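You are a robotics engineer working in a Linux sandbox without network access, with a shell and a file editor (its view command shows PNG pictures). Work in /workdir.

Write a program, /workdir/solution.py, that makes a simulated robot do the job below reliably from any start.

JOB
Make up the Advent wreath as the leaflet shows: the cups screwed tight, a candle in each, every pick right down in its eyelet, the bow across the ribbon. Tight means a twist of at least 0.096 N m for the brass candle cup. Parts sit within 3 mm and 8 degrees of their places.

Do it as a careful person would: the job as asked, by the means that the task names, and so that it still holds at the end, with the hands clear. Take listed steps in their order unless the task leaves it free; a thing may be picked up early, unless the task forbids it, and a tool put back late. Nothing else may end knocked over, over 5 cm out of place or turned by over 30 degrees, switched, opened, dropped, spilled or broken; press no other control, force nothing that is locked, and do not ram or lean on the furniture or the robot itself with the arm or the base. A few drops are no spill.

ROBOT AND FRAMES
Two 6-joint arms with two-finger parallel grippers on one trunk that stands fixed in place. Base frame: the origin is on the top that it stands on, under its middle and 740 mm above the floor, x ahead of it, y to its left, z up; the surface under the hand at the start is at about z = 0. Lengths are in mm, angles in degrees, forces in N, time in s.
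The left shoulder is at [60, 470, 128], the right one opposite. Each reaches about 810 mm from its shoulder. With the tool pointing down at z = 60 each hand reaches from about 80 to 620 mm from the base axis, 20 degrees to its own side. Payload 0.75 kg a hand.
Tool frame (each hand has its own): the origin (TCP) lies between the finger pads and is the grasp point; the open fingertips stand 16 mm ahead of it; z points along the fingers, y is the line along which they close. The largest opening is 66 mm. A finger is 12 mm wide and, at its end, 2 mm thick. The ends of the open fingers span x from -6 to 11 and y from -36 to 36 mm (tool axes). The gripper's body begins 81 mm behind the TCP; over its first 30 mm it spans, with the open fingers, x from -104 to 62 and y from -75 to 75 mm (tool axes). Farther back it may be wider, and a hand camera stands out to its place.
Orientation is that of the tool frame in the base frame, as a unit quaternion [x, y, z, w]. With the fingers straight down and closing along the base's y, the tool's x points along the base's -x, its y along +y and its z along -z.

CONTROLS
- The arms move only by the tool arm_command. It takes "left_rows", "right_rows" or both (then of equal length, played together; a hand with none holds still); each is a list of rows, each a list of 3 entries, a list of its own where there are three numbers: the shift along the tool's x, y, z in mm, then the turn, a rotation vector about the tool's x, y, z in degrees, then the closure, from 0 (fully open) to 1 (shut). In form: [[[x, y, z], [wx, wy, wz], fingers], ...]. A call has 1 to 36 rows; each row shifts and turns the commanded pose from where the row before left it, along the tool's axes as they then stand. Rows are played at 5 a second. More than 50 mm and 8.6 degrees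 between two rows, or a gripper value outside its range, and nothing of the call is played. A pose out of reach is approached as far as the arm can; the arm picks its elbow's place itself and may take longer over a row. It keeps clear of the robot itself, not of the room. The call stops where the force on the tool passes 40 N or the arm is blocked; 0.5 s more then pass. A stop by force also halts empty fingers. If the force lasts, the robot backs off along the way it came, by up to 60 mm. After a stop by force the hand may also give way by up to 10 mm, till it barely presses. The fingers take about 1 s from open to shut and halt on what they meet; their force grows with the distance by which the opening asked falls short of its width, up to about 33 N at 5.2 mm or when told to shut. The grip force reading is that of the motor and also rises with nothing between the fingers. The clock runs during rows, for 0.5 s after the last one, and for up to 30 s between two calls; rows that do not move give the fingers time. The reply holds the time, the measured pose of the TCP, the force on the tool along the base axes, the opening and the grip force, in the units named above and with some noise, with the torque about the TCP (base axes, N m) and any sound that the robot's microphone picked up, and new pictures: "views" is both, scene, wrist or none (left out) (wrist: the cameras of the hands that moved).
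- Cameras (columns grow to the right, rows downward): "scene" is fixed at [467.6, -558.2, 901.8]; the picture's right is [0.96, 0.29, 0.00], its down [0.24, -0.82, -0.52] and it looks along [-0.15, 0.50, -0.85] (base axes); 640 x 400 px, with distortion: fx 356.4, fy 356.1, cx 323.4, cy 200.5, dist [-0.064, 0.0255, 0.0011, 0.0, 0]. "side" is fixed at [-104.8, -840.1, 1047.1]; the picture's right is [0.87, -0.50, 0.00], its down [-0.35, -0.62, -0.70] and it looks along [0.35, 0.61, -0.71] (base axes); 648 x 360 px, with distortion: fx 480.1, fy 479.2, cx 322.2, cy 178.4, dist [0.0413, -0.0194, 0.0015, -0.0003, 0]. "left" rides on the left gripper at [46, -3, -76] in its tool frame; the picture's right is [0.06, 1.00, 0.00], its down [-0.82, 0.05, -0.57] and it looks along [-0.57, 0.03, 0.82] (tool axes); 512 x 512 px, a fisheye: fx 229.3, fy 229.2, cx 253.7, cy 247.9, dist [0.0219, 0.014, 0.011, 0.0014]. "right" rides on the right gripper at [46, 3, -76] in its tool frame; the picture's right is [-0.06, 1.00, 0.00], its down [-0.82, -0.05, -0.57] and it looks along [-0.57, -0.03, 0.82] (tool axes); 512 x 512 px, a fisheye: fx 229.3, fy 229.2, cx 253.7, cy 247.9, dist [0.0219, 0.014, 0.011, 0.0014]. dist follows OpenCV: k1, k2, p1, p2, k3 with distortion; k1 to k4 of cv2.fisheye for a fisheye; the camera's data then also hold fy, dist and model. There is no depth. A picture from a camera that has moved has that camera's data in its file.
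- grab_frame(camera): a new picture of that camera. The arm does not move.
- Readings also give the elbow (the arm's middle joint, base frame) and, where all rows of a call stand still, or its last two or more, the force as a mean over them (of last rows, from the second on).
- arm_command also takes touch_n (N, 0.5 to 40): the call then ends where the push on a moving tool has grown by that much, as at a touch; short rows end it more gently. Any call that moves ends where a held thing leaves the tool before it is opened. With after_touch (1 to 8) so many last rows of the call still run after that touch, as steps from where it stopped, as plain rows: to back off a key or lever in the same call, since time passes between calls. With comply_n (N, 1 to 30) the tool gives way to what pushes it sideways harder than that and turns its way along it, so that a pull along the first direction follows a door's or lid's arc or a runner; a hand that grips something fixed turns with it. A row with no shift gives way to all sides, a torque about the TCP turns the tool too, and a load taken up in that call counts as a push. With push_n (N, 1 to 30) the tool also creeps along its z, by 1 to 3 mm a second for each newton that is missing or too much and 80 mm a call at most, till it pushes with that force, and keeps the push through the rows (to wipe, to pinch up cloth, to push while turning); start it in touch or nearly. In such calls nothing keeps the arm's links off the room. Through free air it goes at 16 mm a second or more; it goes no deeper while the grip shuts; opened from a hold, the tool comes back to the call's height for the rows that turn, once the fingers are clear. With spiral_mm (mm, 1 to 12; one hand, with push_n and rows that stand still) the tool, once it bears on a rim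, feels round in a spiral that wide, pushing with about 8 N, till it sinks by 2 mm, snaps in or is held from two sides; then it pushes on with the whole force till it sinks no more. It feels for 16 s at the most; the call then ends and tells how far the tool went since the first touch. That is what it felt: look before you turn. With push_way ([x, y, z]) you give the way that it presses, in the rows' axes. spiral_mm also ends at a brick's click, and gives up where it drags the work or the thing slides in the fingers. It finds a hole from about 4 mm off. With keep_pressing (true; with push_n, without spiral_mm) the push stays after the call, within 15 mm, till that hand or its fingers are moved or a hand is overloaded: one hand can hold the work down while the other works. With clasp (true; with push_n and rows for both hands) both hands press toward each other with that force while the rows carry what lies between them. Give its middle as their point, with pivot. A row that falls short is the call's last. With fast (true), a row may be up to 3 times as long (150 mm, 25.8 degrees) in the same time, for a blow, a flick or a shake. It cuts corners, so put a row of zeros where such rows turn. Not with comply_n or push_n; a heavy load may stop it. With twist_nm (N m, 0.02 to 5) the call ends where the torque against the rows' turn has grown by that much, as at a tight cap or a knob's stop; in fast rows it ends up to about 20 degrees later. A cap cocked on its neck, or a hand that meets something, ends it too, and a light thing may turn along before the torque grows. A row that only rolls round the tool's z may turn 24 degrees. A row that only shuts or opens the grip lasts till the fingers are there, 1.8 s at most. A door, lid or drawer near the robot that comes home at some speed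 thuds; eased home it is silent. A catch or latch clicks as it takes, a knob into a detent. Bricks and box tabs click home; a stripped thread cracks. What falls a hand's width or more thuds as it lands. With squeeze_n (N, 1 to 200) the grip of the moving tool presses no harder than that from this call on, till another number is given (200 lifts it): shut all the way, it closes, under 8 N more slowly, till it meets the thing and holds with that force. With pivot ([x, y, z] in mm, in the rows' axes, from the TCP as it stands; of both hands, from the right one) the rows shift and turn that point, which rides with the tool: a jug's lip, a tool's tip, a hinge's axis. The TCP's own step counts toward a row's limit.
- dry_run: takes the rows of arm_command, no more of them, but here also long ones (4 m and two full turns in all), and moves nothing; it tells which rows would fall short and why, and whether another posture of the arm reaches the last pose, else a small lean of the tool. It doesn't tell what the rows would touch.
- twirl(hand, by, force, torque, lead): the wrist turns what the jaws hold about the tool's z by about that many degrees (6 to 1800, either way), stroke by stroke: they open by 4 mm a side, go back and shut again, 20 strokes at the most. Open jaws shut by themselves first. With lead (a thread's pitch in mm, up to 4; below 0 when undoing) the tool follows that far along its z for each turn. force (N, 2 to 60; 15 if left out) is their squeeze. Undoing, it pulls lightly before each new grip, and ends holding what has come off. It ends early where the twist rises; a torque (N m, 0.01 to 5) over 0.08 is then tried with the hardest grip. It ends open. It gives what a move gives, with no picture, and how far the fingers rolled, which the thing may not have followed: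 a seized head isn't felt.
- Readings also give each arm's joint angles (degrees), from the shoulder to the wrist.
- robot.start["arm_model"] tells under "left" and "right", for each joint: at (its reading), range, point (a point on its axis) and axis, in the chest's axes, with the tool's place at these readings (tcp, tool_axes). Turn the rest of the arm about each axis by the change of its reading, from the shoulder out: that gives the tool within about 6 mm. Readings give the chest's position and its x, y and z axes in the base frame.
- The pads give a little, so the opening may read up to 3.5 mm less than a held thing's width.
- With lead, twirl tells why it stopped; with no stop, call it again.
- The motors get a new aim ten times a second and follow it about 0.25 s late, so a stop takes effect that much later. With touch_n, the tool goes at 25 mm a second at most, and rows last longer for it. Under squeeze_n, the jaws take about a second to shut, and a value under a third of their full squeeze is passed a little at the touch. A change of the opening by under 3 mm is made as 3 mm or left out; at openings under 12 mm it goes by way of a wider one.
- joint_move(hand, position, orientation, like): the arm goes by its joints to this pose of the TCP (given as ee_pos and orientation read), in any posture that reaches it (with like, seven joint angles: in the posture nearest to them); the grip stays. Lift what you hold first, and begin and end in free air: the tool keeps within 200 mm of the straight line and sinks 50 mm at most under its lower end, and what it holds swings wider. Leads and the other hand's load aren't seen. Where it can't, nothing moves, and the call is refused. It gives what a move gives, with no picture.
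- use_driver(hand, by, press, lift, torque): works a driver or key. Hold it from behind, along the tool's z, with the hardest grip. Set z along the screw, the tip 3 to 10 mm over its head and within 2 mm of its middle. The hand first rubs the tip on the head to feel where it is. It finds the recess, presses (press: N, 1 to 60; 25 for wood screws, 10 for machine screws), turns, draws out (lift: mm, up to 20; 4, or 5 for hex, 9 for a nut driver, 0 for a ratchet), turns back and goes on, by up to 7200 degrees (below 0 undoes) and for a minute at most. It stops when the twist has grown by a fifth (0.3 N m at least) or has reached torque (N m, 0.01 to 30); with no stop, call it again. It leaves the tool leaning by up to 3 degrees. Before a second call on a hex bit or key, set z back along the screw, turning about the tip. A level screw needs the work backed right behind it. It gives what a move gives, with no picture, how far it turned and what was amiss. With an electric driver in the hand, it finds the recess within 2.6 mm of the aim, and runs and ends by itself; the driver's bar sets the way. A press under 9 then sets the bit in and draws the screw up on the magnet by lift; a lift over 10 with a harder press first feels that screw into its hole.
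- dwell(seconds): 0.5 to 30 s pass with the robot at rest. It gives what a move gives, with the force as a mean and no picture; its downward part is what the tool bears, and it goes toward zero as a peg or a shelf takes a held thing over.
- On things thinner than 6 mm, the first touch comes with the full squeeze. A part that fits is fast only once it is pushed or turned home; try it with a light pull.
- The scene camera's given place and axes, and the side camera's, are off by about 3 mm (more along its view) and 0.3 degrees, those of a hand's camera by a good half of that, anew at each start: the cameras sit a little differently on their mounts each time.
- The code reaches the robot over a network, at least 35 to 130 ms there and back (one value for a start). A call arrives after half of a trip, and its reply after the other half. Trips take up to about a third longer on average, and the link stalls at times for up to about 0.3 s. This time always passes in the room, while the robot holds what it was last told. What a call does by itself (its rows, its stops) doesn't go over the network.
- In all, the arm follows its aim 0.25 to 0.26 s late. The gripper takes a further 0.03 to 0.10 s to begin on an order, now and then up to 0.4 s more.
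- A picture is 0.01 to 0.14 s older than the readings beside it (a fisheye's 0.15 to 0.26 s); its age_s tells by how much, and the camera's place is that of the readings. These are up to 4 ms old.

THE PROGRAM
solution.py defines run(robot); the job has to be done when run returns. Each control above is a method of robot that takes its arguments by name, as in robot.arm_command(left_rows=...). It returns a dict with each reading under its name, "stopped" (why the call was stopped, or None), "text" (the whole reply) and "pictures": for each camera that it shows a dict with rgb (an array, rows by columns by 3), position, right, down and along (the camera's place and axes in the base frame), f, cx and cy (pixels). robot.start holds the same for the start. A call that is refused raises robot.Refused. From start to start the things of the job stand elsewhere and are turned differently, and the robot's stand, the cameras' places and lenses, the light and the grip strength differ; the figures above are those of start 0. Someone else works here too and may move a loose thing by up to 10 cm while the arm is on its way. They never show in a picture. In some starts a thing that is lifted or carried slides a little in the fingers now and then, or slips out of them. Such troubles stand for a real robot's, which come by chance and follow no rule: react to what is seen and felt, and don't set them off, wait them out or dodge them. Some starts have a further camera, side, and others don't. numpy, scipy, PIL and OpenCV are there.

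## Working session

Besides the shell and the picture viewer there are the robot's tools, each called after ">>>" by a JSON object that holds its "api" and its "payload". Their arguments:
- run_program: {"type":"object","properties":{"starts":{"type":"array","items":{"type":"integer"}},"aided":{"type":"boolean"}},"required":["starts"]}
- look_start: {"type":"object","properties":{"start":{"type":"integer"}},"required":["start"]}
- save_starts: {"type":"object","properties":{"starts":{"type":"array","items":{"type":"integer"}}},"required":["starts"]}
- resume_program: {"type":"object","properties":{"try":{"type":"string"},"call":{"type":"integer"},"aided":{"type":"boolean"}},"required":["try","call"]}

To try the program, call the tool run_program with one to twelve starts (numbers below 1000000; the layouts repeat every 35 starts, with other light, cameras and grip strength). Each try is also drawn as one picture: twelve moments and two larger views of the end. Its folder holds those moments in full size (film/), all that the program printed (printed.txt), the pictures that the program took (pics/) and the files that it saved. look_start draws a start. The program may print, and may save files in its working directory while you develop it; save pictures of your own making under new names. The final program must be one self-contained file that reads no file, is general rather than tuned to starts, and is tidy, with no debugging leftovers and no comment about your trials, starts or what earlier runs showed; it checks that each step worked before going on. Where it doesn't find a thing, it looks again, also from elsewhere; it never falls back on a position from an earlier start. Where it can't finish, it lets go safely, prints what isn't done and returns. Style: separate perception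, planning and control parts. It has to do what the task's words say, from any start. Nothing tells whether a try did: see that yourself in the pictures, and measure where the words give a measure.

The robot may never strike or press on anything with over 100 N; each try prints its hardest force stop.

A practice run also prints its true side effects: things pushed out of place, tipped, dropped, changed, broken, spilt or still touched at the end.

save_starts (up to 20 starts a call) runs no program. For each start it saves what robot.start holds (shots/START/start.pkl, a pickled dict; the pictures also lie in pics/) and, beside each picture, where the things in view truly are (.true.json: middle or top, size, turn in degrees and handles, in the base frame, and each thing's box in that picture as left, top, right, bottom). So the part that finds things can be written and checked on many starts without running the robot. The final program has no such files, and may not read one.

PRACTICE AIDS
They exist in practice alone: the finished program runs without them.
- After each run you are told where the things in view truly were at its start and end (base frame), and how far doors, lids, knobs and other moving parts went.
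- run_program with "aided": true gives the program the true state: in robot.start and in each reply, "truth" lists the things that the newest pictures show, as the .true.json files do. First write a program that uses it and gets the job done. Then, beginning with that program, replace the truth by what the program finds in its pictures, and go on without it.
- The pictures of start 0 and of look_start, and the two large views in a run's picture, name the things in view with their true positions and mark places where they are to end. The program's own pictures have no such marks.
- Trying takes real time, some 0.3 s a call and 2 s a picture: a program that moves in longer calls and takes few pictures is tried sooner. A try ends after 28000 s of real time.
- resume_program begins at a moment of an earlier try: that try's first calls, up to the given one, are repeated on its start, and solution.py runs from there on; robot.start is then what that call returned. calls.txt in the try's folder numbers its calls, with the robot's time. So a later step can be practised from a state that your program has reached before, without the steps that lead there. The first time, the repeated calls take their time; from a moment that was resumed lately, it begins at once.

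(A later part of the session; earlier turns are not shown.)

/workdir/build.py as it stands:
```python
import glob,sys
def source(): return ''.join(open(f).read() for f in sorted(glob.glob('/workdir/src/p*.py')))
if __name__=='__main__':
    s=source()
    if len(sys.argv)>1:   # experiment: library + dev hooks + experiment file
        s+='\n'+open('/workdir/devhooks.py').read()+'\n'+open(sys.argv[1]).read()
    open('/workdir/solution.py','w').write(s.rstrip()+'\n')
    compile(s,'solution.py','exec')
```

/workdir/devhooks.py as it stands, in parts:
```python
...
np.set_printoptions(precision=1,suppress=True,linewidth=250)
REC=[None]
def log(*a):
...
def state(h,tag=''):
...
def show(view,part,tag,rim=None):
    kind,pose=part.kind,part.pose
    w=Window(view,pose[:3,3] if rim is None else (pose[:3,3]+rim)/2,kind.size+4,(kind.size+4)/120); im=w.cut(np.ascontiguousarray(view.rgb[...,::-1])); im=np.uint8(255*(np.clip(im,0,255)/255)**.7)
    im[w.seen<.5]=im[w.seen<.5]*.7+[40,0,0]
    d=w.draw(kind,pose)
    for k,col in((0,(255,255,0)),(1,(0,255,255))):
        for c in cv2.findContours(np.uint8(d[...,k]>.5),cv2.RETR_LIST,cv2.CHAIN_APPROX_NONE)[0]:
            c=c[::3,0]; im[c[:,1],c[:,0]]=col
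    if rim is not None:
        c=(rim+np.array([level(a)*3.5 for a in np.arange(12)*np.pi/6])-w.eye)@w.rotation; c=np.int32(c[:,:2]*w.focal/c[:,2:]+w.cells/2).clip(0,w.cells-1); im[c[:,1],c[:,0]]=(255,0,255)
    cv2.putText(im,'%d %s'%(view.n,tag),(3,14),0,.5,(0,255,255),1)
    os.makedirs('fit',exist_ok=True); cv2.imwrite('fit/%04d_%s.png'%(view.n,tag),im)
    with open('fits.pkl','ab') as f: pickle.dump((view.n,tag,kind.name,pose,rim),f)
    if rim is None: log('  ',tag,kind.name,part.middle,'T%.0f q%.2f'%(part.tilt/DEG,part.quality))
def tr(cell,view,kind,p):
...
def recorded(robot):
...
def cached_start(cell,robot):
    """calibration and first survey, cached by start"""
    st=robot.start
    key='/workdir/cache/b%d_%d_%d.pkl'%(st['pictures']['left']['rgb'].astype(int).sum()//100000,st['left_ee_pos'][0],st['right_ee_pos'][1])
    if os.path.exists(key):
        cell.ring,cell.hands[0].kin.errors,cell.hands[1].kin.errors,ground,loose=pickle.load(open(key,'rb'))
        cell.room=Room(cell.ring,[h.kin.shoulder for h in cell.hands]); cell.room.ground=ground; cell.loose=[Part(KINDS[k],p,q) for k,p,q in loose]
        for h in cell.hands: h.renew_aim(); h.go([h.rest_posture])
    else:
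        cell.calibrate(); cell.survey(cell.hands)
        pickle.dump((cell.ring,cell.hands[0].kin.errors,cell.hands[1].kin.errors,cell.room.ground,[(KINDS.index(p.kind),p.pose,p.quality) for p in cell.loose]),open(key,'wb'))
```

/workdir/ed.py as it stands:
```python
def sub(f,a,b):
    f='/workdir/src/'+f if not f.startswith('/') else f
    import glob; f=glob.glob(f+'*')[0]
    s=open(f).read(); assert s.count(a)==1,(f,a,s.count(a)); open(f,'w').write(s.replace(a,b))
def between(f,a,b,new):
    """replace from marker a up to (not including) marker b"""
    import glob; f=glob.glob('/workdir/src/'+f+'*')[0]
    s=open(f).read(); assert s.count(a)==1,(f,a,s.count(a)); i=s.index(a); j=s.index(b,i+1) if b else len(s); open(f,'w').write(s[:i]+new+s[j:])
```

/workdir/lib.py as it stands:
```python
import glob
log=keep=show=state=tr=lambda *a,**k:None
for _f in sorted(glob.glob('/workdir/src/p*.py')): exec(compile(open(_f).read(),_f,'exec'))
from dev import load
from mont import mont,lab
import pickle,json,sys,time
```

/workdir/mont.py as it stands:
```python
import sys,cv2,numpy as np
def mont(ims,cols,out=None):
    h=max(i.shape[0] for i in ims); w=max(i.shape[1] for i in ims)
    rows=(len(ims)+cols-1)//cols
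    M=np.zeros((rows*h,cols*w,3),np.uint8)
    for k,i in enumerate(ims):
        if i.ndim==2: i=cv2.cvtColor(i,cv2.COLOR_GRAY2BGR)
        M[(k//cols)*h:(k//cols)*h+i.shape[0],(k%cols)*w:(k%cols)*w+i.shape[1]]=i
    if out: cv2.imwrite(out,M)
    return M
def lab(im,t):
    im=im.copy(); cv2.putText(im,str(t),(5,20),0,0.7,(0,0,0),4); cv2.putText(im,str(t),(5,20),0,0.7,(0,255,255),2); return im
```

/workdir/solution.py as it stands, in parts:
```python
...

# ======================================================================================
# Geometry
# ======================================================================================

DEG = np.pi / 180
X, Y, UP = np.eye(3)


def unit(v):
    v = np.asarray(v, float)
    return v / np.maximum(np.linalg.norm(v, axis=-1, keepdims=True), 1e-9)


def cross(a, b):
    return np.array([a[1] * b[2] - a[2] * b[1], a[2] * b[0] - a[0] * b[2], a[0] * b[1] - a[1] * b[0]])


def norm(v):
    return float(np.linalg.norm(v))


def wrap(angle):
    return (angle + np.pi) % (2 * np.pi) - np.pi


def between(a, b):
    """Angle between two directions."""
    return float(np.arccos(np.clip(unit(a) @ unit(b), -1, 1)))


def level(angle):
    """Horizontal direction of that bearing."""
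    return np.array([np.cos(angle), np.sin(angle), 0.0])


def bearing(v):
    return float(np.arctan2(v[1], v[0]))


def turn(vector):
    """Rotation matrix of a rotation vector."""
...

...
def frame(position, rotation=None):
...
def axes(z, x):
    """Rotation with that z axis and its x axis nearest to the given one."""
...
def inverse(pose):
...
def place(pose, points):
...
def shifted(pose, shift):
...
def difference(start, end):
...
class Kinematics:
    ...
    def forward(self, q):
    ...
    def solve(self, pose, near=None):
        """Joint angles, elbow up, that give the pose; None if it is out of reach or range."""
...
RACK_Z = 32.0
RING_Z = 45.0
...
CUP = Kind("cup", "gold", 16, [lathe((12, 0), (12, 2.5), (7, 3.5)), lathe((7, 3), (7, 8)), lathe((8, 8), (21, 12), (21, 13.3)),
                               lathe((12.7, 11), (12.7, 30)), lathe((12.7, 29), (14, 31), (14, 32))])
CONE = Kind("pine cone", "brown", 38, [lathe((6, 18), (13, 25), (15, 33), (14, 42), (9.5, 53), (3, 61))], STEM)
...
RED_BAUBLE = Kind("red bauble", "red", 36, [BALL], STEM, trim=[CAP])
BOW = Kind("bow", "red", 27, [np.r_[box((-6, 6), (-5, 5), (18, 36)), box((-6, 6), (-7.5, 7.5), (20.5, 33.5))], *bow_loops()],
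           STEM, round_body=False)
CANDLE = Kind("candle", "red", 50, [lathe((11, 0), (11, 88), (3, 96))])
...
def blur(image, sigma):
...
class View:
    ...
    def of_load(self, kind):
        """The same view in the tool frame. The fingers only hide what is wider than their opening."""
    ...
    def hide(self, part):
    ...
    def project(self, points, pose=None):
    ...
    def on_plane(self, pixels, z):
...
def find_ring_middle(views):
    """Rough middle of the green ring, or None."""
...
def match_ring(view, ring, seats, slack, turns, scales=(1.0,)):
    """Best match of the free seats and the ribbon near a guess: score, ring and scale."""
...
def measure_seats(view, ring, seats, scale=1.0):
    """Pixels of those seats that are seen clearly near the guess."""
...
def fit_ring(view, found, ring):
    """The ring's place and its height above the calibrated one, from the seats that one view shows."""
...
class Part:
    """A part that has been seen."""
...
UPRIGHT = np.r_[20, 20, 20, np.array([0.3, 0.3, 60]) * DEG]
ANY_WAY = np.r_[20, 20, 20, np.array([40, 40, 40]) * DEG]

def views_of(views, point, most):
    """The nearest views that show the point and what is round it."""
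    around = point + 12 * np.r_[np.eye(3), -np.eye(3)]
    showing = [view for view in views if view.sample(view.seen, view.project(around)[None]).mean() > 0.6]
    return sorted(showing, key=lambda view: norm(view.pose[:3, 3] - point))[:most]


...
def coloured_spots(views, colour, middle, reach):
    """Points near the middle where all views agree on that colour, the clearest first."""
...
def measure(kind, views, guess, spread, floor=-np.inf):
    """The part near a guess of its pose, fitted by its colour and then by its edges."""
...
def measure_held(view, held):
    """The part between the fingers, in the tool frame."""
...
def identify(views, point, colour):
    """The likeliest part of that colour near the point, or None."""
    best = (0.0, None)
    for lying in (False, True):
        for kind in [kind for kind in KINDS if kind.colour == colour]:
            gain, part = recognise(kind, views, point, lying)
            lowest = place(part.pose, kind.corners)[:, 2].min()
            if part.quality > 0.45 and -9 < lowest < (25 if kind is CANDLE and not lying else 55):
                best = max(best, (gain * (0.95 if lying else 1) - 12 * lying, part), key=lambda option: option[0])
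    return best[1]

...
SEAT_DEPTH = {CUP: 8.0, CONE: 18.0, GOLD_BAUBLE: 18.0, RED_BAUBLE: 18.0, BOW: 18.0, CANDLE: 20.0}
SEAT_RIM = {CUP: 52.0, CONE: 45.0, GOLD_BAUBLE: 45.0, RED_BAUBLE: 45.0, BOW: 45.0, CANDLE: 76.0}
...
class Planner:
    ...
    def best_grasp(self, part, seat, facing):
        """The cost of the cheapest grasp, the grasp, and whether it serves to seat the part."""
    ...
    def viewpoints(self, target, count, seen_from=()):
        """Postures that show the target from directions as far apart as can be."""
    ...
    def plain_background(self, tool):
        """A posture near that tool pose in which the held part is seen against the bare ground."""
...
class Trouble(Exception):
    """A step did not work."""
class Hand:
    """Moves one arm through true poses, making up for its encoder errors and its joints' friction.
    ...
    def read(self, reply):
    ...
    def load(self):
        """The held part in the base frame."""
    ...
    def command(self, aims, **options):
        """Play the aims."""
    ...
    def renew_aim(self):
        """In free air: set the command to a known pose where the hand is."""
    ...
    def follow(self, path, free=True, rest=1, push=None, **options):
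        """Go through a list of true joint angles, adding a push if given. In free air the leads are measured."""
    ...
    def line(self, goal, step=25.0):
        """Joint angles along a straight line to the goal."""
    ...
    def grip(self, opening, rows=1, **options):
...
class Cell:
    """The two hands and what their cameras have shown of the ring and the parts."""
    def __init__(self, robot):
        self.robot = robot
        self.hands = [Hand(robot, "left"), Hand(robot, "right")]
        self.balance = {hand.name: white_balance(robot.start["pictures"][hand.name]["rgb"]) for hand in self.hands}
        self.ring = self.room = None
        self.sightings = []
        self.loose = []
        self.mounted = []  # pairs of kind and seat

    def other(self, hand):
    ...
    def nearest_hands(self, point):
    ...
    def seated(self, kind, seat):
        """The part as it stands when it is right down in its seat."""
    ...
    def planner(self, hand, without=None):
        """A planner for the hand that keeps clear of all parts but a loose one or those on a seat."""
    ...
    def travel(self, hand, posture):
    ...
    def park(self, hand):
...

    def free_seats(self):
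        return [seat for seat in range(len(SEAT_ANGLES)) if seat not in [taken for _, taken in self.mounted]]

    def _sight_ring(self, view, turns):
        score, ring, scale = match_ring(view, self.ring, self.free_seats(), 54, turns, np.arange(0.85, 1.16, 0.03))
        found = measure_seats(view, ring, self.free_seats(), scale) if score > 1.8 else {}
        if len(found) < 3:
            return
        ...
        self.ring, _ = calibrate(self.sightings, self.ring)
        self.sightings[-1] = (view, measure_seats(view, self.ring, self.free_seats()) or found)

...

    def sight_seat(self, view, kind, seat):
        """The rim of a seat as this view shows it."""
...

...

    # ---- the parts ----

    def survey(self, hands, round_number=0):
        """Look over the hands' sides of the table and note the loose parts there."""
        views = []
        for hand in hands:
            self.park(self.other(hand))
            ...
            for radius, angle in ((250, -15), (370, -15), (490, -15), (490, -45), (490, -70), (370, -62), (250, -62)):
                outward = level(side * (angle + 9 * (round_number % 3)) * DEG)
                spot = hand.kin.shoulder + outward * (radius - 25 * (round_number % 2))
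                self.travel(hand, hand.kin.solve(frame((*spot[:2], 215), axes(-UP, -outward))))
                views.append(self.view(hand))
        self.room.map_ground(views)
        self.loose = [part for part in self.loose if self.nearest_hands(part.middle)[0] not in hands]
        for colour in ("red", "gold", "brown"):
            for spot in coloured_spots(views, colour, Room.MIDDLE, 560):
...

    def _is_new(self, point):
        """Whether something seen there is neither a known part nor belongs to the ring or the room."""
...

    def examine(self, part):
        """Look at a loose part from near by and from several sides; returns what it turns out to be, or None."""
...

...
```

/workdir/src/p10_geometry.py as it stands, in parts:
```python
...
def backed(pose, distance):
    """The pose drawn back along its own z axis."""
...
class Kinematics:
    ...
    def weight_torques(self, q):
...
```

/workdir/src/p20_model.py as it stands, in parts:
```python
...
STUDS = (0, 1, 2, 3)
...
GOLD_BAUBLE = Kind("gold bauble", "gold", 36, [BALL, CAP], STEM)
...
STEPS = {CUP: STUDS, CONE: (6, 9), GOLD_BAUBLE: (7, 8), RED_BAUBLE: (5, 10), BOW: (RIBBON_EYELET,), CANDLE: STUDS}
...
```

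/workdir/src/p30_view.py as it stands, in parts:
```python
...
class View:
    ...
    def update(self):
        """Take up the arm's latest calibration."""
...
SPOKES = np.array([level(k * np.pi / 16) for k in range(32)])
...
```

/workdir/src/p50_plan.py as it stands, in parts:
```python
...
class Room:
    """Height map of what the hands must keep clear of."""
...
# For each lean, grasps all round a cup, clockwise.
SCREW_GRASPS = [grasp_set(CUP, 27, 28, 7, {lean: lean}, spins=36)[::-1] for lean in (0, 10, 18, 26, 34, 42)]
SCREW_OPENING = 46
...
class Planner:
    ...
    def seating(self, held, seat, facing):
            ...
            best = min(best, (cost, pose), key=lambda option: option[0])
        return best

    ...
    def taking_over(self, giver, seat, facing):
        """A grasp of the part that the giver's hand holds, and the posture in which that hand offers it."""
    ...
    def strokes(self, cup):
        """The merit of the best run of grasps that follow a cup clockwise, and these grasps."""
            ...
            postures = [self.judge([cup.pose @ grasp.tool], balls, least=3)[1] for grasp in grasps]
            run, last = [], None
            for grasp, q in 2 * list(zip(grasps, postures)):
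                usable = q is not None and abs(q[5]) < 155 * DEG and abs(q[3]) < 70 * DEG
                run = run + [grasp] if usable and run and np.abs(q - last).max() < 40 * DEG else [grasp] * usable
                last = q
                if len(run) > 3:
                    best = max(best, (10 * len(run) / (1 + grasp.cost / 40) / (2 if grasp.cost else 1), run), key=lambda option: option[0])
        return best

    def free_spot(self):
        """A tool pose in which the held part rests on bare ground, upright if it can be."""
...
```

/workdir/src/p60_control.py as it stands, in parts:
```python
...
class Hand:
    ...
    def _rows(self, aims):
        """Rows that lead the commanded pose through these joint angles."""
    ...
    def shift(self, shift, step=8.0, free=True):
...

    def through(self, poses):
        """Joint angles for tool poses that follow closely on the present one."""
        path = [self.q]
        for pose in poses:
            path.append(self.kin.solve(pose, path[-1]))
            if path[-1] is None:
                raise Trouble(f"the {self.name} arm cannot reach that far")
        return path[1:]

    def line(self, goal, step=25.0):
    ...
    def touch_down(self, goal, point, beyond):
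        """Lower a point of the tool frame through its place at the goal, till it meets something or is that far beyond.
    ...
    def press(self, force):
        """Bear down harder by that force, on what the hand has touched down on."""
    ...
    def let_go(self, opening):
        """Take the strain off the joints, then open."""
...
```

```bash
cd /workdir && python - <<'EOF'
from ed import *
sub('p50','''# ======================================================================================
# Planning: postures and routes''','''def next_touch(misses, ray):
    """Offset from a seat's rim at which to feel for it next, given the offsets of the touches that missed it.

    The camera judges distance along its ray worst; how high the misses stopped tells about that error.
    """
    steps = np.arange(-8, 8.1, 0.25)
    grid = np.stack(np.meshgrid(steps, steps, [0.0], indexing="ij"), -1)[:, :, 0]
    along = level(bearing(ray))
    height = np.clip(np.median([miss[2] for miss in misses] or [0.0]), -4, 4)
    off = grid + 0.7 * height * along * min(np.tan(between(ray, -UP)), 1.3)
    chance = (1 + ((off @ along / 1.5) ** 2 + (off @ cross(UP, along) / 0.9) ** 2) / 3) ** -2.5
    for miss in misses:
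        chance *= 1 - 0.97 * np.exp(-(np.linalg.norm((grid - miss)[..., :2], axis=2) / 1.3) ** 4)
    return grid.reshape(-1, 3)[blur(chance, 2.5).argmax()]


# ======================================================================================
# Planning: postures and routes''')
sub('p40','(25 if kind is CANDLE and not lying else 55)','(25 if kind is CANDLE and not lying else 70)')
# ---------- cell
between('p70','    def free_seats(self):','        if len(found) < 3:','''    def _sight_ring(self, view, turns):
        score, ring, scale = match_ring(view, self.ring, [], 54, turns, np.arange(0.85, 1.16, 0.03))
        found = measure_seats(view, ring, [], scale) if score > 1.8 else {}
''')
sub('p70','measure_seats(view, self.ring, self.free_seats()) or found','measure_seats(view, self.ring, []) or found')
between('p70','    def sight_seat(','    # ---- the parts ----','''    def overlook(self, hand, outward, radius):
        """A view from straight above a place that far from the hand's shoulder."""
        spot = hand.kin.shoulder + outward * radius
        self.travel(hand, hand.kin.solve(frame((*spot[:2], 215 + 50 * bool(hand.held)), axes(-UP, -outward))))
        return self.view(hand)

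    def locate_ring(self, hand):
        """Find the ring anew, wherever it has got to."""
        self.park(self.other(hand))
        for radius in (450, 380):
            view = self.overlook(hand, level(bearing(self.ring[:2] - hand.kin.shoulder[:2])), radius)
            middle = find_ring_middle([view])
            if middle is not None:
                score, ring, _ = match_ring(view, np.r_[middle, self.ring[2]], self.mounted, 18, np.arange(-180, 180, 2) * DEG)
                log('locate ring', score, ring, 'was', self.ring)  # dev
                if score > 1.5:
                    self.ring = ring
                    return
        raise Trouble("the ring is not to be seen")

    def sight_seat(self, view, kind, seat):
        """The rim of a seat as this view shows it, or None."""
        if kind is CANDLE:
            cup = self.sight_cup(view, seat, 0.0)
            return cup and cup.tip + UP * (SEAT_RIM[CANDLE] - SEAT_RIM[CUP] + SEAT_DEPTH[CUP])
        _, ring, _ = match_ring(view, self.ring, self.mounted, 12, np.arange(-4, 5, 2) * DEG)
        for guess in (self.ring, ring):
            found = measure_seats(view, guess, self.mounted)
            if seat in found:
                self.ring, rise = fit_ring(view, found, guess)
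                log('   seat', seat, list(found), view.on_plane(found[seat], RING_Z + rise), 'ring', self.ring / (1, 1, DEG))  # dev
                return view.on_plane(found[seat], RING_Z + rise) + UP * (SEAT_RIM[kind] - RING_Z)
        log('   seat not found', list(found))  # dev
        return None

    def sight_cup(self, view, seat, rise):
        """The cup that stands that much above its seat as this view shows it, or None. The ring's place follows it."""
        guess = shifted(self.seated(CUP, seat).pose, rise * UP)
        cup = measure(CUP, [view], guess, np.r_[10, 10, 0.4, np.full(3, 0.3 * DEG)], RING_Z + rise + 5)
        show(view, cup, 'cup')  # dev
        if cup.quality < 0.55:
            return None
        found = {**measure_seats(view, self.ring, self.mounted), seat: view.project(np.r_[cup.middle[:2], RING_Z])}
        self.ring, _ = fit_ring(view, found, self.ring)
        return cup

''')
sub('p70','''                spot = hand.kin.shoulder + outward * (radius - 25 * (round_number % 2))
                self.travel(hand, hand.kin.solve(frame((*spot[:2], 215), axes(-UP, -outward))))
                views.append(self.view(hand))
''','''                views.append(self.overlook(hand, outward, radius - 25 * (self.surveys % 2)))
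        self.surveys += 1
''')
sub('p70','9 * (round_number % 3)','9 * (self.surveys % 3)')
sub('p70','''    def survey(self, hands, round_number=0):
        """Look over the hands' sides of the table and note the loose parts there."""
        views = []
        for hand in hands:''','''    def survey(self):
        """Look over the table, each time from somewhere else, and note the loose parts."""
        views = []
        for hand in self.hands:''')
sub('p70','''        self.loose = [part for part in self.loose if self.nearest_hands(part.middle)[0] not in hands]
''','''        self.loose = []
''')
sub('p70','''        self.sightings = []
''','''        self.sightings = []
        self.surveys = 0
''')
between('p70','    def examine(',None,'''    def look_round(self, point):
        """Views of a point from near by and from several sides."""
        hand = self.nearest_hands(point)[0]
        self.park(self.other(hand))
        hand.grip(Hand.OPEN)
        postures, views = self.planner(hand).viewpoints(point, 3), []
        while postures:
            postures.sort(key=lambda q: -norm(q - hand.q))
            self.travel(hand, postures.pop())
            views.append(self.view(hand))
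        return views

    def examine(self, part):
        """Look closely at a loose part; returns what it turns out to be, or None."""
        views, colour = self.look_round(part.middle), part.kind.colour
        self.loose.remove(part)
        there = len(views) > 1 and coloured_spots(views, colour, part.middle, 28)
        found = there and (identify(views, part.middle, colour) or identify(views, there[0], colour))
        if not found or not self._is_new(found.middle):
            log('examine: nothing')  # dev
            return None
        standing = found.tilt < 3 * DEG
        found = measure(found.kind, views, found.pose, UPRIGHT if standing else ANY_WAY, floor_of(found))
        for view in views:  # dev
            show(view, found, 'examine')  # dev
        tr(self, views[0], found.kind, found.middle)  # dev
        self.loose.append(found)
        return found

    def _surplus(self, kind):
        """How many more parts of that kind seem to be there than the wreath takes."""
        return sum(part.kind is kind for part in self.loose) + sum(other is kind for other, _ in self.mounted) - len(STEPS[kind])

    def find(self, kind):
        """A loose part of that kind, seen from near by."""
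        for round_number in range(4):
            if round_number:
                self.survey()
            for part in sorted(self.loose, key=lambda part: (part.kind is not kind, norm(part.middle[:2] - self.ring[:2]))):
                mistaken = part.kind.colour == kind.colour and (self._surplus(part.kind) > 0 or round_number > 1)
                if part.kind is kind or mistaken and not (part.kind is CANDLE and part.tilt < 5 * DEG):
                    found = self.examine(part)
                    if found and found.kind is kind:
                        return found
                    if not found and not round_number and self._surplus(kind) < 0:
                        break
        raise Trouble(f"no {kind.name} is to be seen")

    def is_seated(self, hand, kind, seat, rise=0.0):
        """Whether the part that the hand has just left stands in its seat. In doubt it is looked at from several sides."""
        due = shifted(self.seated(kind, seat).pose, rise * UP)
        for closely in (False, True):
            views = self.look_round(due[:3, 3]) if closely else [self.view(hand)]
            part = measure(kind, views, due, np.r_[4, 4, 4, np.full(3, 4 * DEG)], SEAT_RIM[kind] + 2)
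            gap, ray = part.middle - due[:3, 3], unit(due[:3, 3] - views[0].pose[:3, 3])
            gap -= 0 if closely else 0.65 * ray * (gap @ ray)
            askew = 0 if kind.round else abs(wrap(2 * (bearing(part.pose[:3, 0]) - self.facing()))) / 2
            show(views[0], part, 'done')  # dev
            log('   seated?', part.middle - due[:3, 3], gap, 'askew %.0f' % (askew / DEG))  # dev
            tr(self, views[0], kind, due[:3, 3])  # dev
            if part.quality > 0.4 and norm(gap) < 3 + closely and part.tilt < 8 * DEG and askew < 6 * DEG:
                return True
        return False
''')
sub('p40','''def views_of(''','''def floor_of(part):
    """Height below which a loose part is hidden: a standing candle is sunk in its rack."""
    return RACK_Z if part.kind is CANDLE and part.tilt < 10 * DEG else -np.inf


def views_of(''')
open('/workdir/src/p80_job.py','w').write('''

# ======================================================================================
# The job
# ======================================================================================

SQUEEZE = 25  # N
TIGHT = 0.15  # N m beyond the twist of a cup that turns freely
THREAD_LENGTH = 4.0
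THREAD_PITCH = 1.0


class Job:
    """The steps of the leaflet."""

    def __init__(self, robot):
        self.cell = Cell(robot)
        self.to_do = [(kind, seat) for kind, seats in STEPS.items() for seat in seats]

    # ---- getting a part into a hand ----

    def take(self, hand, part, grasp, doubt):
        """Close in on a part whose place is known within that doubt, and grip it."""
        cell, kind = self.cell, part.kind
        hand.grip(grasp.opening)
        cell.travel(hand, hand.kin.solve(backed(part.pose @ grasp.tool, 45)))
        view = cell.view(hand)
        seen = measure(kind, [view], part.pose, np.r_[np.full(3, doubt), np.full(3, 0.4 * doubt * DEG)], floor_of(part))
        show(view, seen, 'hover')  # dev
        if seen.quality < 0.4:
            raise Trouble(f"the {kind.name} is not where it was")
        ray = unit(part.middle - view.pose[:3, 3])
        pose = shifted(seen.pose, 2 / doubt * 0.8 * ray * ((part.middle - seen.middle) @ ray))
        tool = pose @ grasp.tool
        hand.follow(hand.line(backed(tool, 27), 10))
        hand.follow(hand.line(backed(tool, 10), 6))
        hand.follow(hand.line(tool, 4))
        log('   at', difference(tool, hand.pose)[:3])  # dev
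        pose = inverse(hand.pose) @ pose
        self.close(hand, grasp, kind)
        pose[1, 3] = 0
        hand.held = Part(kind, pose)

    def close(self, hand, grasp, kind):
        width = hand.grip(0, rows=3, squeeze_n=SQUEEZE)
        state(hand, 'closed')  # dev
        if not max(grasp.width - 6, 1.5) < width < grasp.width + 4:
            raise Trouble(f"the {kind.name} is not between the fingers")

    def pick_up(self, kind, seat):
        """Find a part and lift it; returns the hand that holds it."""
        cell = self.cell
        part = cell.find(kind)
        options = [(*cell.planner(hand, part).best_grasp(part, cell.rim(kind, seat), cell.facing()), hand) for hand in cell.hands]
        _, grasp, hand = min(options, key=lambda option: option[0])
        if grasp is None:
            raise Trouble(f"neither hand can get at the {kind.name}")
        log('grasp', hand.name, 'cost %.1f' % _, grasp.family[0], grasp.family[1] / DEG)  # dev
        cell.park(cell.other(hand))
        self.take(hand, part, grasp, 2)
        cell.loose.remove(part)
        hand.shift(22 * UP, 4, free=False)
        hand.shift(18 * UP)
        return hand

    def look_at_load(self, hand, tool):
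        """Measure how the part lies in the fingers, somewhere near that tool pose; returns the view."""
        self.cell.travel(hand, self.cell.planner(hand).plain_background(tool))
        view = self.cell.view(hand)
        held = measure_held(view, hand.held)
        log('   held moved', difference(hand.held.pose, held.pose) / np.r_[1, 1, 1, DEG, DEG, DEG], 'tip', held.tip, 'op', hand.opening)  # dev
        show(view.of_load(held.kind), held, 'held')  # dev
        if held.quality < 0.35:
            raise Trouble(f"the {held.kind.name} is not seen in the hand")
        hand.held = held
        view.hide(hand.load)
        return view

    def hand_over(self, giver, seat):
        """Pass the held part to the other hand; returns that hand."""
        cell, taker, kind = self.cell, self.cell.other(giver), giver.held.kind
        self.look_at_load(giver, giver.pose)
        grasp, posture = cell.planner(taker).taking_over(cell.planner(giver), cell.rim(kind, seat), cell.facing())
        if grasp is None:
            raise Trouble(f"the {kind.name} cannot be passed on as it is held")
        log('handover to', taker.name, grasp.family[0], grasp.family[1] / DEG, giver.kin.forward(posture)[:3, 3], posture / DEG)  # dev
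        cell.travel(giver, posture)
        self.take(taker, giver.load, grasp, 5)
        giver.let_go(giver.opening + 14)
        giver.shift(-45 * giver.pose[:3, 2])
        cell.park(giver)
        return taker

    # ---- putting it in its seat ----

    def seating(self, hand, seat):
        """The tool's pose with the held part's tip at the seat's rim; None if the hand cannot get it there."""
        cell, kind = self.cell, hand.held.kind
        _, pose = cell.planner(hand, seat).seating(hand.held, cell.rim(kind, seat), cell.facing())
        return None if pose is None else pose @ inverse(hand.held.pose)

    def sight(self, hand, seat, tool, view):
        """Look past the load at the seat; returns its rim."""
        cell, kind = self.cell, hand.held.kind
        radius, below = {CUP: (18, 6), CANDLE: (24, 12)}.get(kind, (11, 0))
        expected = cell.rim(kind, seat)
        for _ in range(2):
            rim = cell.rim(kind, seat)
            lookouts = cell.planner(hand).lookouts(shifted(tool, rim - expected), view, rim - below * UP + radius * SPOKES)
            for posture in list(itertools.islice(lookouts, 3)):
                cell.travel(hand, posture)
                view = cell.view(hand)
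                rim = cell.sight_seat(view, kind, seat)
                if rim is not None:
                    show(view, hand.load, 'above', rim)  # dev
                    return rim
            cell.locate_ring(hand)
        raise Trouble(f"the seat for the {kind.name} is not to be seen")

    def feel_in(self, hand, tool, touches):
        """Touch down gently round that tool pose till the tip enters the seat; returns whether it has."""
        kind, tip = hand.held.kind, hand.held.tip
        rim, opening, misses = place(tool, tip), hand.opening, []
        ray = rim - (tool @ hand.kin.mount())[:3, 3]
        # A cup sinks only a little onto its stud, so the stud's top is felt first.
        for touch in range(-(kind is CUP), touches):
            offset = next_touch(misses, ray) if touch >= 0 else 5.5 * cross(UP, level(bearing(ray)))
            passed, height = hand.touch_down(shifted(tool, offset), tip, SEAT_DEPTH[kind] + 6)
            miss = np.r_[passed[:2], height] - rim
            log('   poke', touch, np.array([level(bearing(ray)), cross(UP, level(bearing(ray))), UP]) @ miss, 'end', (hand.load.tip - passed)[:2], hand.force, hand.opening)  # dev
            view = self.cell.view(hand); show(view, hand.load, 'poke', rim); tr(self.cell, view, kind, rim)  # dev
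            top = np.median([other[2] for other in misses] or [miss[2]])
            if miss[2] < (top - 1.7 if kind is CUP else -7):
                return True
            misses.append(miss)
            hand.shift(12 * UP, 4, free=False)
            if abs(hand.opening - opening) > 0.5 or miss[2] < top - 2.5:
                break
        return False

    def insert(self, hand, seat):
        """Put the held part into its seat, passing it to the other hand if need be; returns the hand that did."""
        cell, kind = self.cell, hand.held.kind
        touches = 3
        for _ in range(7):
            tool = self.seating(hand, seat)
            if tool is not None:
                view = self.look_at_load(hand, tool)
                tool = self.seating(hand, seat)
            if tool is None:
                hand = self.hand_over(hand, seat)
                continue
            facing = cell.facing()
            rim = self.sight(hand, seat, tool, view)
            rotation = turn(UP * (0 if kind.round else cell.facing() - facing)) @ tool[:3, :3]
            if self.feel_in(hand, frame(rim - rotation @ hand.held.tip, rotation), touches):
                break
            touches += 4
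        else:
            raise Trouble(f"the {kind.name} does not go into its seat")
        for force in () if kind is CUP else (2, 4, 5):
            hand.press(force)
            log('   press', force, hand.load.tip - rim, hand.force, hand.opening)  # dev
        view = self.cell.view(hand); show(view, hand.load, 'pushed', rim); tr(self.cell, view, kind, rim)  # dev
        hand.let_go(hand.opening + 16)
        hand.shift(-45 * hand.pose[:3, 2])
        return hand

    def mount(self, kind, seat):
        cell = self.cell
        hand = self.insert(self.pick_up(kind, seat), seat)
        cell.mounted.append((kind, seat))
        if not cell.is_seated(hand, kind, seat, THREAD_LENGTH * (kind is CUP)):
            cell.mounted.pop()
            raise Trouble(f"the {kind.name} does not sit right")

    # ---- screwing a cup down ----

    def stroke(self, hand, grasps, twists):
        """Turn the gripped cup through these grasps, noting the twists; returns whether it has come tight."""
        cup = hand.pose @ inverse(grasps[0].tool)
        angles = np.arange(0, 10 * len(grasps) - 9, 5) * DEG
        aims = hand.aims(hand.through([cup @ frame(0, turn(-UP * angle)) @ grasps[0].tool for angle in angles]), push=3)
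        hand.command(aims[:1] * 2)
        done, rise = 1, 0.0
        trace = []  # dev
        while done < len(aims) and rise < TIGHT:
            count = 1 if rise > TIGHT / 3 else 4
            hand.command(aims[done:done + count])
            done += count
            rise = hand.twist - min(np.median(twists), 0.08)
            twists.append(hand.twist)
            trace.append('%d:%.2f' % (5 * done - 5, hand.twist))  # dev
        log('   twist', *trace, hand.force, hand.opening)  # dev
        return rise >= TIGHT

    def screw_down(self, seat):
        cell = self.cell
        plans = [(*cell.planner(hand, seat).strokes(cell.seated(CUP, seat)), hand) for hand in cell.hands]
        _, grasps, hand = max(plans, key=lambda plan: plan[0])
        if grasps is None:
            raise Trouble("neither hand can turn the cup")
        log('screw', hand.name, 'lean', grasps[0].cost, 'span', 10 * len(grasps) - 10)  # dev
        cell.park(cell.other(hand))
        hand.grip(SCREW_OPENING)
        cell.travel(hand, hand.kin.solve(backed(cell.seated(CUP, seat).pose @ grasps[0].tool, 30)))
        twists, rise = [0.05], THREAD_LENGTH
        for _ in range(int(6 * 36 / (len(grasps) - 1))):
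            view = cell.view(hand)
            cup = cell.sight_cup(view, seat, rise)
            tr(cell, view, CUP, cell.rim(CUP, seat))  # dev
            if cup is None:
                cell.mounted.remove((CUP, seat))
                raise Trouble("the cup has come off its stud")
            for _ in range(2):
                if norm(difference(hand.pose, cup.pose @ grasps[0].tool)[:3]) > 1.2:
                    hand.follow(hand.line(cup.pose @ grasps[0].tool, 5))
            self.close(hand, grasps[0], CUP)
            tight = self.stroke(hand, grasps, twists)
            hand.let_go(SCREW_OPENING)
            if tight:
                hand.shift(-28 * hand.pose[:3, 2])
                view = cell.view(hand); cell.sight_cup(view, seat, 0); tr(cell, view, CUP, cell.rim(CUP, seat))  # dev
                return
            rise = max(rise - THREAD_PITCH * (len(grasps) - 1) / 36, 0.5)
            hand.follow(hand.through([cup.pose @ grasp.tool for grasp in grasps[::-1]]))
        raise Trouble("the cup does not come tight")

    # ---- the whole ----

    def put_down(self, hand):
        """Leave whatever the hand holds on a free spot, and open."""
        hand.renew_aim()
        if hand.held and hand.grip(0, rows=4) > 1.5:
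            tool = self.cell.planner(hand).free_spot()
            self.cell.travel(hand, hand.kin.solve(shifted(tool, 30 * UP)))
            hand.touch_down(tool, np.zeros(3), 15)
            self.cell.loose.append(hand.load)
        hand.let_go(hand.opening + 16)

    def recover(self):
        """Empty the hands and find the ring and the parts anew."""
        for hand in sorted(self.cell.hands, key=lambda hand: bool(hand.held)):
            self.put_down(hand)
            self.cell.park(hand)
            hand.grip(Hand.OPEN)
        self.cell.locate_ring(self.cell.hands[0])
        self.cell.survey()

    def do_step(self, kind, seat):
        for attempt in range(5):
            try:
                if attempt:
                    self.recover()
                if (kind, seat) not in self.cell.mounted:
                    self.mount(kind, seat)
                if kind is CUP:
                    self.screw_down(seat)
                return
            except Trouble as trouble:
                print(f"Setback: {trouble}.")
                log('TROUBLE', trouble)  # dev
        raise Trouble(f"the {kind.name} could not be fitted")
''')
EOF
cat > e11.py <<'EOF'
def run(robot):
    job=Job(recorded(robot)); c=job.cell; cached_start(c,robot)
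    far=sorted(STUDS,key=lambda s:-min(norm(c.rim(CUP,s)-h.kin.shoulder) for h in c.hands))
    try:
        for kind,seat in [(CUP,far[0]),(CUP,far[3]),(CONE,6),(RED_BAUBLE,5),(BOW,4),(CANDLE,far[0]),(CANDLE,far[3])]:
            log('=====',kind.name,seat); job.mount(kind,seat)
            if kind is CUP: job.screw_down(seat)
    except Exception as e:
        log('EXC',traceback.format_exc()[-600:]); print(repr(e))
EOF
python - <<'EOF'
s=open('/workdir/devhooks.py').read()
s=s.replace("cache/b%d","cache/c%d")
s=s.replace("    if rim is None: log('  ',tag,","    if rim is None and LAST[0] is not part: LAST[0]=part; log('  ',tag,").replace("REC=[None]","REC=[None]; LAST=[None]")
open('/workdir/devhooks.py','w').write(s)
EOF
python build.py e11.py && python -m pyflakes solution.py 2>&1 | head
```

```text
python3.13: No module named pyflakes
```

```bash
cd /workdir && ls shots/0 shots/0/pics; python - <<'EOF'
import json,glob
T=json.load(open(glob.glob('/workdir/shots/0/pics/*scene.true.json')[0]))
print(str(T)[:900])
for s in range(35):
    A={}
    for f in glob.glob(f'/workdir/shots/{s}/pics/*.true.json'):
        d=json.load(open(f)); d=d['things'] if isinstance(d,dict) else d
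        for t in d: A[(t['name'],tuple(t['centre']))]=t
    r=[t for t in A.values() if t['name']=='fir ring'][0]
    print(s,len(A),r['centre'][:2],r['yaw'],[(t['name'][:4],[int(x) for x in t['centre']],t['tilt']) for t in A.values() if t['tilt']>9 or 'bow' in t['name']])
EOF
```

```text
shots/0:
pics
start.pkl

shots/0/pics:
000_left.json
000_left.png
000_left.true.json
000_right.json
000_right.png
000_right.true.json
000_scene.json
000_scene.png
000_scene.true.json
000_side.json
000_side.png
000_side.true.json
{'time_s': 0.0, 'things': [{'name': 'fir ring', 'centre': [376.0, -64.0, 32.0], 'size': [260.0, 256.0, 40.0], 'yaw': -94.0, 'tilt': 0, 'foot_top_z': [12.0, 52.0], 'box': [295, 172, 388, 255]}, {'name': 'advent candle', 'centre': [470.0, 110.0, 63.0], 'size': [22.0, 22.0, 101.0], 'yaw': -94.0, 'tilt': 0, 'foot_top_z': [12.0, 113.0], 'box': [384, 151, 395, 173]}, {'name': 'advent candle', 'centre': [474.0, 170.0, 63.0], 'size': [22.0, 22.0, 101.0], 'yaw': -94.0, 'tilt': 0, 'foot_top_z': [12.0, 113.0], 'box': [389, 135, 400, 157]}, {'name': 'advent candle', 'centre': [478.0, 230.0, 63.0], 'size': [22.0, 22.0, 101.0], 'yaw': -94.0, 'tilt': 0, 'foot_top_z': [12.0, 113.0], 'box': [394, 123, 404, 143]}, {'name': 'advent candle', 'centre': [481.0, 290.0, 63.0], 'size': [22.0, 22.0, 101.0], 'yaw': -94.0, 'tilt': 0, 'foot_top_z': [12.0, 113.0], 'box': [399, 109, 409, 130]}, {'name': 'red bauble pi
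0 16 [376.0, -64.0] -94.0 [('stif', [164, -303, 18], 0), ('bras', [203, 306, 20], 63)]
1 16 [359.0, -42.0] 1.0 [('stif', [206, -284, 30], 0)]
2 16 [364.0, -86.0] 84.0 [('gold', [587, -433, 11], 70), ('stif', [174, -286, 18], 0)]
3 16 [350.0, -16.0] -89.0 [('stif', [198, -299, 30], 0)]
4 16 [353.0, 18.0] -90.0 [('stif', [162, -216, 18], 0)]
5 16 [382.0, 22.0] -85.0 [('stif', [238, -264, 24], 54)]
6 16 [382.0, -31.0] -90.0 [('stif', [184, -263, 14], 95)]
7 16 [382.0, -82.0] -91.0 [('stif', [184, -344, 18], 0)]
8 16 [342.0, -2.0] -92.0 [('pine', [352, -347, 26], 68), ('stif', [128, -220, 18], 0)]
9 16 [380.0, -51.0] -89.0 [('stif', [198, -322, 19], 90)]
10 16 [378.0, 12.0] -86.0 [('stif', [222, -252, 30], 0)]
11 16 [388.0, -43.0] -88.0 [('stif', [274, -297, 32], 0)]
12 16 [390.0, -69.0] -91.0 [('stif', [262, -278, 30], 0)]
13 16 [373.0, 0.0] -88.0 [('stif', [207, -294, 30], 0)]
14 16 [351.0, -7.0] -179.0 [('stif', [109, -267, 18], 180)]
15 16 [290.0, 33.0] 0.0 [('stif', [170, -263, 18], 0)]
16 16 [366.0, -20.0] -91.0 [('stif', [233, -332, 30], 0)]
17 16 [316.0, -10.0] -84.0 [('stif', [136, -243, 18], 0)]
18 16 [360.0, -60.0] -87.0 [('pine', [562, -361, 14], 88), ('stif', [183, -336, 18], 0)]
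19 16 [364.0, 20.0] -90.0 [('stif', [263, -231, 32], 2)]
20 16 [385.0, -64.0] -89.0 [('stif', [191, -354, 18], 0)]
21 16 [367.0, 5.0] -91.0 [('stif', [180, -230, 18], 14), ('bras', [247, 426, 19], 55)]
22 16 [362.0, -1.0] -89.0 [('stif', [250, -161, 30], 180)]
23 16 [364.0, -42.0] -92.0 [('stif', [187, -268, 20], 90), ('bras', [172, 194, 20], 32)]
24 16 [344.0, -10.0] -91.0 [('stif', [163, -239, 30], 0), ('bras', [149, 212, 20], 34)]
25 16 [390.0, -27.0] -85.0 [('stif', [310, -365, 30], 0)]
26 16 [364.0, -32.0] -89.0 [('stif', [207, -265, 30], 0)]
27 16 [285.0, -16.0] -3.0 [('stif', [178, -270, 30], 0)]
28 16 [329.0, -55.0] -86.0 [('stif', [157, -303, 18], 0)]
29 16 [379.0, -28.0] -85.0 [('stif', [284, -332, 30], 0)]
30 16 [370.0, -59.0] -89.0 [('stif', [166, -343, 18], 0)]
31 16 [377.0, -19.0] -91.0 [('stif', [196, -242, 30], 0)]
32 16 [348.0, -25.0] -90.0 [('stif', [221, -236, 28], 34), ('bras', [131, 183, 19], 108)]
33 16 [278.0, 0.0] -180.0 [('stif', [234, -290, 28], 34)]
34 16 [369.0, -59.0] -93.0 [('stif', [238, -323, 32], 5)]
```

```bash
cd /workdir && cat > sim.py <<'EOF'
# offline check of planning with ideal motion and perception: sim.py starts [lying]
import lib
from lib import *
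import traceback
np.set_printoptions(precision=0,suppress=True,linewidth=200)
NM={'bra':CUP,'pin':CONE,'gol':GOLD_BAUBLE,'red':RED_BAUBLE,'sti':BOW,'adv':CANDLE}
HALF={CUP:16,CONE:31,GOLD_BAUBLE:25.5,RED_BAUBLE:25.5,BOW:18,CANDLE:50}
REST={CUP:(54,108,180,0),CONE:(88,68),GOLD_BAUBLE:(70,),RED_BAUBLE:(70,),BOW:(34,54,90,180),CANDLE:(90,)}
Hand.DEAD_BAND=Hand.DEAD_BAND*1e-3; Hand.DEAD_BAND_PER_LOAD=Hand.DEAD_BAND*0; Hand.STIFFNESS=Hand.STIFFNESS*1e6
S=dict(t=0,turn=0,notes=[],flips=0)
def setq(h,a): h.aim=h.reading=np.array(a); h.torques=h.kin.weight_torques(h.reading)
def command(h,aims,**o):
    rows=h._rows(aims); S['t']+=.6+.2*len(rows); a=h.pose; setq(h,rows[-1][0])
    if h.closure==1 and not h.held: S['turn']+=norm(difference(a,h.pose)[3:]); h.twist=.3 if S['turn']>19 else .05
    if h.closure<1: h.opening=66*(1-h.closure)
Hand.command=command; Hand._learn=lambda *a:0
def jm(h,a): S['flips']+=norm(a-h.aim)>.1; S['t']+=3; setq(h,a)
Hand._joint_move=jm
Hand.look=lambda h:(command(h,[h.aim]),h.robot.start['pictures'][h.name])[1]
def close(job,h,g,k): h.closure=1; h.opening=g.width-1; S['t']+=2
Job.close=close
lib.measure=lambda k,v,g,*a:Part(k,g); lib.measure_held=lambda v,h:h
def examine(c,p): assert len(c.look_round(p.middle))==3; return p
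Cell.examine=examine; Cell.sight_seat=lambda c,v,k,s:c.rim(k,s); Cell.sight_cup=lambda c,v,s,r:Part(CUP,shifted(c.seated(CUP,s).pose,r*UP))
Cell.survey=lambda c:0; Cell.locate_ring=lambda c,h:0
def feel(job,h,tool,n): h.touch_down(tool,h.held.tip,SEAT_DEPTH[h.held.kind]-3); S['turn']=0; S['t']+=10; return True
Job.feel_in=feel
def log(*a):
    if a[0] in('grasp','screw','handover to','TROUBLE'):
        t=' '.join('%.0f'%x if isinstance(x,float) else str(x) for x in a)
        if VERB or a[0] in('handover to','TROUBLE') or a[0]=='screw' and a[5]<90 or a[0]=='grasp' and float(a[2][5:])>9: S['notes'].append(S['step']+' '+t)
lib.log=log; lib.print=lambda *a:0
class R: pass
def world(s,lying,seed=0):
    rng=np.random.default_rng(s+100*seed); r=R(); r.start=pickle.load(open(f'shots/{s}/start.pkl','rb')); job=Job(r); c=job.cell; A={}
    for f in glob.glob(f'/workdir/shots/{s}/pics/*.true.json'):
        for t in json.load(open(f))['things']: A[(t['name'],tuple(t['centre']))]=t
    t=[t for t in A.values() if t['name']=='fir ring'][0]; c.ring=np.r_[t['centre'][:2],(t['yaw']-90)*DEG]; c.room=Room(c.ring,[h.kin.shoulder for h in c.hands]); laid=set()
    for t in sorted(A.values(),key=lambda t:t['foot_top_z'][0]):
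        if t['name']=='fir ring': continue
        k=NM[t['name'][:3]]; p=np.array(t['centre']); tilt=t['tilt']; yaw=t['yaw']*DEG; near=np.hypot(c.room.x-p[0],c.room.y-p[1]); g=0 if t['foot_top_z'][0]<6 else 12
        if k is CANDLE or k is not CUP and t['foot_top_z'][0]>13: c.room.ground[near<30]=32; g=t['foot_top_z'][0]
        elif g==0: c.room.ground[near<70]=0
        if lying and k not in laid:
            laid.add(k); tilt=rng.choice(REST[k]); yaw=rng.uniform(0,7); g=12
            for _ in range(999):
                p=np.r_[rng.uniform(170,470),rng.uniform(0,330)*np.sign(p[1]),30]
                if min(norm((p-o['centre'])[:2])-(110 if o['name']=='fir ring' else 0) for o in A.values())>65+30*(k is CANDLE) and all(norm(p-o.middle)>90 for o in c.loose): break
        if tilt>9: yaw=rng.uniform(0,7)
        Rm=turn(UP*yaw)@turn((X if abs(tilt-34)>3 else Y)*tilt*DEG); pose=frame(p+Rm[:,2]*(-k.tip[2]-HALF[k]),Rm); pose[2,3]+=g-place(pose,k.corners)[:,2].min(); c.loose.append(Part(k,pose))
    for h in c.hands: setq(h,h.rest_posture)
    return job
VERB=0
if __name__=='__main__':
    VERB='v' in sys.argv
    for s in eval(sys.argv[1]):
        S.update(t=0,notes=[],flips=0); t0=time.time(); job=world(s,'lying' in sys.argv); ok='ok'
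        for k,seat in job.to_do:
            S['step']=k.name[:4]+str(seat)
            try: job.do_step(k,seat)
            except Trouble as e:
                ok='FAIL'
                for h in job.cell.hands: h.held=None; h.grip(66); setq(h,h.rest_posture)
        print(s,ok,'sim %.0f cpu %.0f flips %d'%(S['t'],time.time()-t0,S['flips']),*['\n    '+n for n in dict.fromkeys(S['notes'])],flush=True)
EOF
timeout 550 python sim.py "[0]" v
```

```text
Traceback (most recent call last):
  File "/workdir/sim.py", line 60, in <module>
    try: job.do_step(k,seat)
         ~~~~~~~~~~~^^^^^^^^
  File "/workdir/src/p80_job.py", line 258, in do_step
    self.screw_down(seat)
    ~~~~~~~~~~~~~~~^^^^^^
  File "/workdir/src/p80_job.py", line 199, in screw_down
    plans = [(*cell.planner(hand, seat).strokes(cell.seated(CUP, seat)), hand) for hand in cell.hands]
               ~~~~~~~~~~~~~~~~~~~~~~~~~~~~~~~~^^^^^^^^^^^^^^^^^^^^^^^^
  File "/workdir/src/p50_plan.py", line 273, in strokes
    run = run + [grasp] if usable and run and np.abs(q - last).max() < 40 * DEG else [grasp] * usable
                                                                                     ~~~~~~~~^~~~~~~~
TypeError: can't multiply sequence by non-int of type 'numpy.bool'
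```

```bash
cd /workdir && python - <<'EOF'
from ed import *
between('p50','            run, last = [], None','        return best','''            run, last = [], None
            for grasp, q in 2 * list(zip(grasps, postures)):
                if q is None or abs(q[5]) > 155 * DEG or abs(q[3]) > 70 * DEG:
                    run = []
                    continue
                run, last = run + [grasp] if run and np.abs(q - last).max() < 40 * DEG else [grasp], q
                if len(run) > 3:
                    best = max(best, (len(run) / (1 + grasp.cost), run), key=lambda option: option[0])
''')
sub('p50','''{lean: lean}, spins=36)[::-1] for lean in (0, 10, 18, 26, 34, 42)]''','''{lean: cost}, spins=36)[::-1]
                for lean, cost in ((0, 0), (10, 1.4), (18, 1.6), (26, 1.8), (34, 2.1), (42, 2.6))]''')
sub('p80',"'lean', grasps[0].cost,","'lean', round(grasps[0].family[1] / DEG),")
EOF
timeout 550 python sim.py "[0]" v
```

```text
Traceback (most recent call last):
  File "/workdir/sim.py", line 60, in <module>
    try: job.do_step(k,seat)
         ~~~~~~~~~~~^^^^^^^^
  File "/workdir/src/p80_job.py", line 258, in do_step
    self.screw_down(seat)
    ~~~~~~~~~~~~~~~^^^^^^
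  File "/workdir/src/p80_job.py", line 206, in screw_down
    cell.travel(hand, hand.kin.solve(backed(cell.seated(CUP, seat).pose @ grasps[0].tool, 30)))
    ~~~~~~~~~~~^^^^^^^^^^^^^^^^^^^^^^^^^^^^^^^^^^^^^^^^^^^^^^^^^^^^^^^^^^^^^^^^^^^^^^^^^^^^^^^^
  File "/workdir/src/p70_cell.py", line 50, in travel
    hand.go(self.planner(hand).route(posture))
            ~~~~~~~~~~~~~~~~~~~~~~~~^^^^^^^^^
  File "/workdir/src/p50_plan.py", line 365, in route
    ends = [self._raised(self.hand.q), self._raised(goal)]
                                       ~~~~~~~~~~~~^^^^^^
  File "/workdir/src/p50_plan.py", line 357, in _raised
    pose = self.kin.forward(q)
  File "/workdir/src/p10_geometry.py", line 155, in forward
    return self.chain(q)[0]
           ~~~~~~~~~~^^^
  File "/workdir/src/p10_geometry.py", line 148, in chain
    for j, angle in enumerate(q - self.home):
                              ~~^~~~~~~~~~~
TypeError: unsupported operand type(s) for -: 'NoneType' and 'float'
```

```bash
cd /workdir && python - <<'EOF'
from ed import *
import re
sub('p60','''    def through(self, poses):
        """Joint angles for tool poses that follow closely on the present one."""
        path = [self.q]
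        for pose in poses:
            path.append(self.kin.solve(pose, path[-1]))
            if path[-1] is None:
                raise Trouble(f"the {self.name} arm cannot reach that far")
        return path[1:]
''','''    def posture(self, pose, near=None):
        q = self.kin.solve(pose, near)
        if q is None:
            raise Trouble(f"the {self.name} arm cannot reach that far")
        return q

    def through(self, poses):
        """Joint angles for tool poses that follow closely on the present one."""
        path = [self.q]
        for pose in poses:
            path.append(self.posture(pose, path[-1]))
        return path[1:]
''')
for f in ('p70_cell','p80_job'):
    s=open(f'src/{f}.py').read().replace('hand.kin.solve(','hand.posture('); open(f'src/{f}.py','w').write(s)
sub('p50','''                if q is None or abs(q[5]) > 155 * DEG or abs(q[3]) > 70 * DEG:''','''                if q is None or max(abs(q[5]) / 155, abs(q[3]) / 70) > DEG or self.kin.solve(backed(cup.pose @ grasp.tool, 40)) is None:''')
sub('p80','grasps[0].tool, 30)))','grasps[0].tool, 28)))')
sub('p80','hand.shift(-28 * hand.pose[:3, 2])','hand.shift(-25 * hand.pose[:3, 2])')
EOF
timeout 550 python sim.py "[0]" v
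```

```text
0 FAIL sim 1608 cpu 16 flips 0 
    cup0 grasp left cost 0.0 11 24 
    cup0 screw right lean 0 span 300 
    cup1 grasp right cost 0.8 11 35 
    cup1 screw right lean 0 span 300 
    cup2 grasp left cost 0.0 11 24 
    cup2 screw left lean 26 span 130 
    cup3 grasp left cost 4.8 11 45 
    cup3 TROUBLE the left arm finds no free way 
    pine6 grasp right cost 0.6 -3 25 
    pine9 grasp right cost 1.0 -3 25 
    gold7 grasp right cost 0.7 0 25 
    gold8 grasp right cost 0.9 0 25 
    red 5 grasp right cost 0.8 0 25 
    red 10 grasp right cost 0.8 0 25 
    bow4 grasp right cost 0.8 1 -10 
    cand0 grasp left cost 0.5 22 30 
    cand1 grasp left cost 3.2 22 45 
    cand2 grasp left cost 0.3 22 30 
    cand3 grasp left cost 0.2 22 30
```

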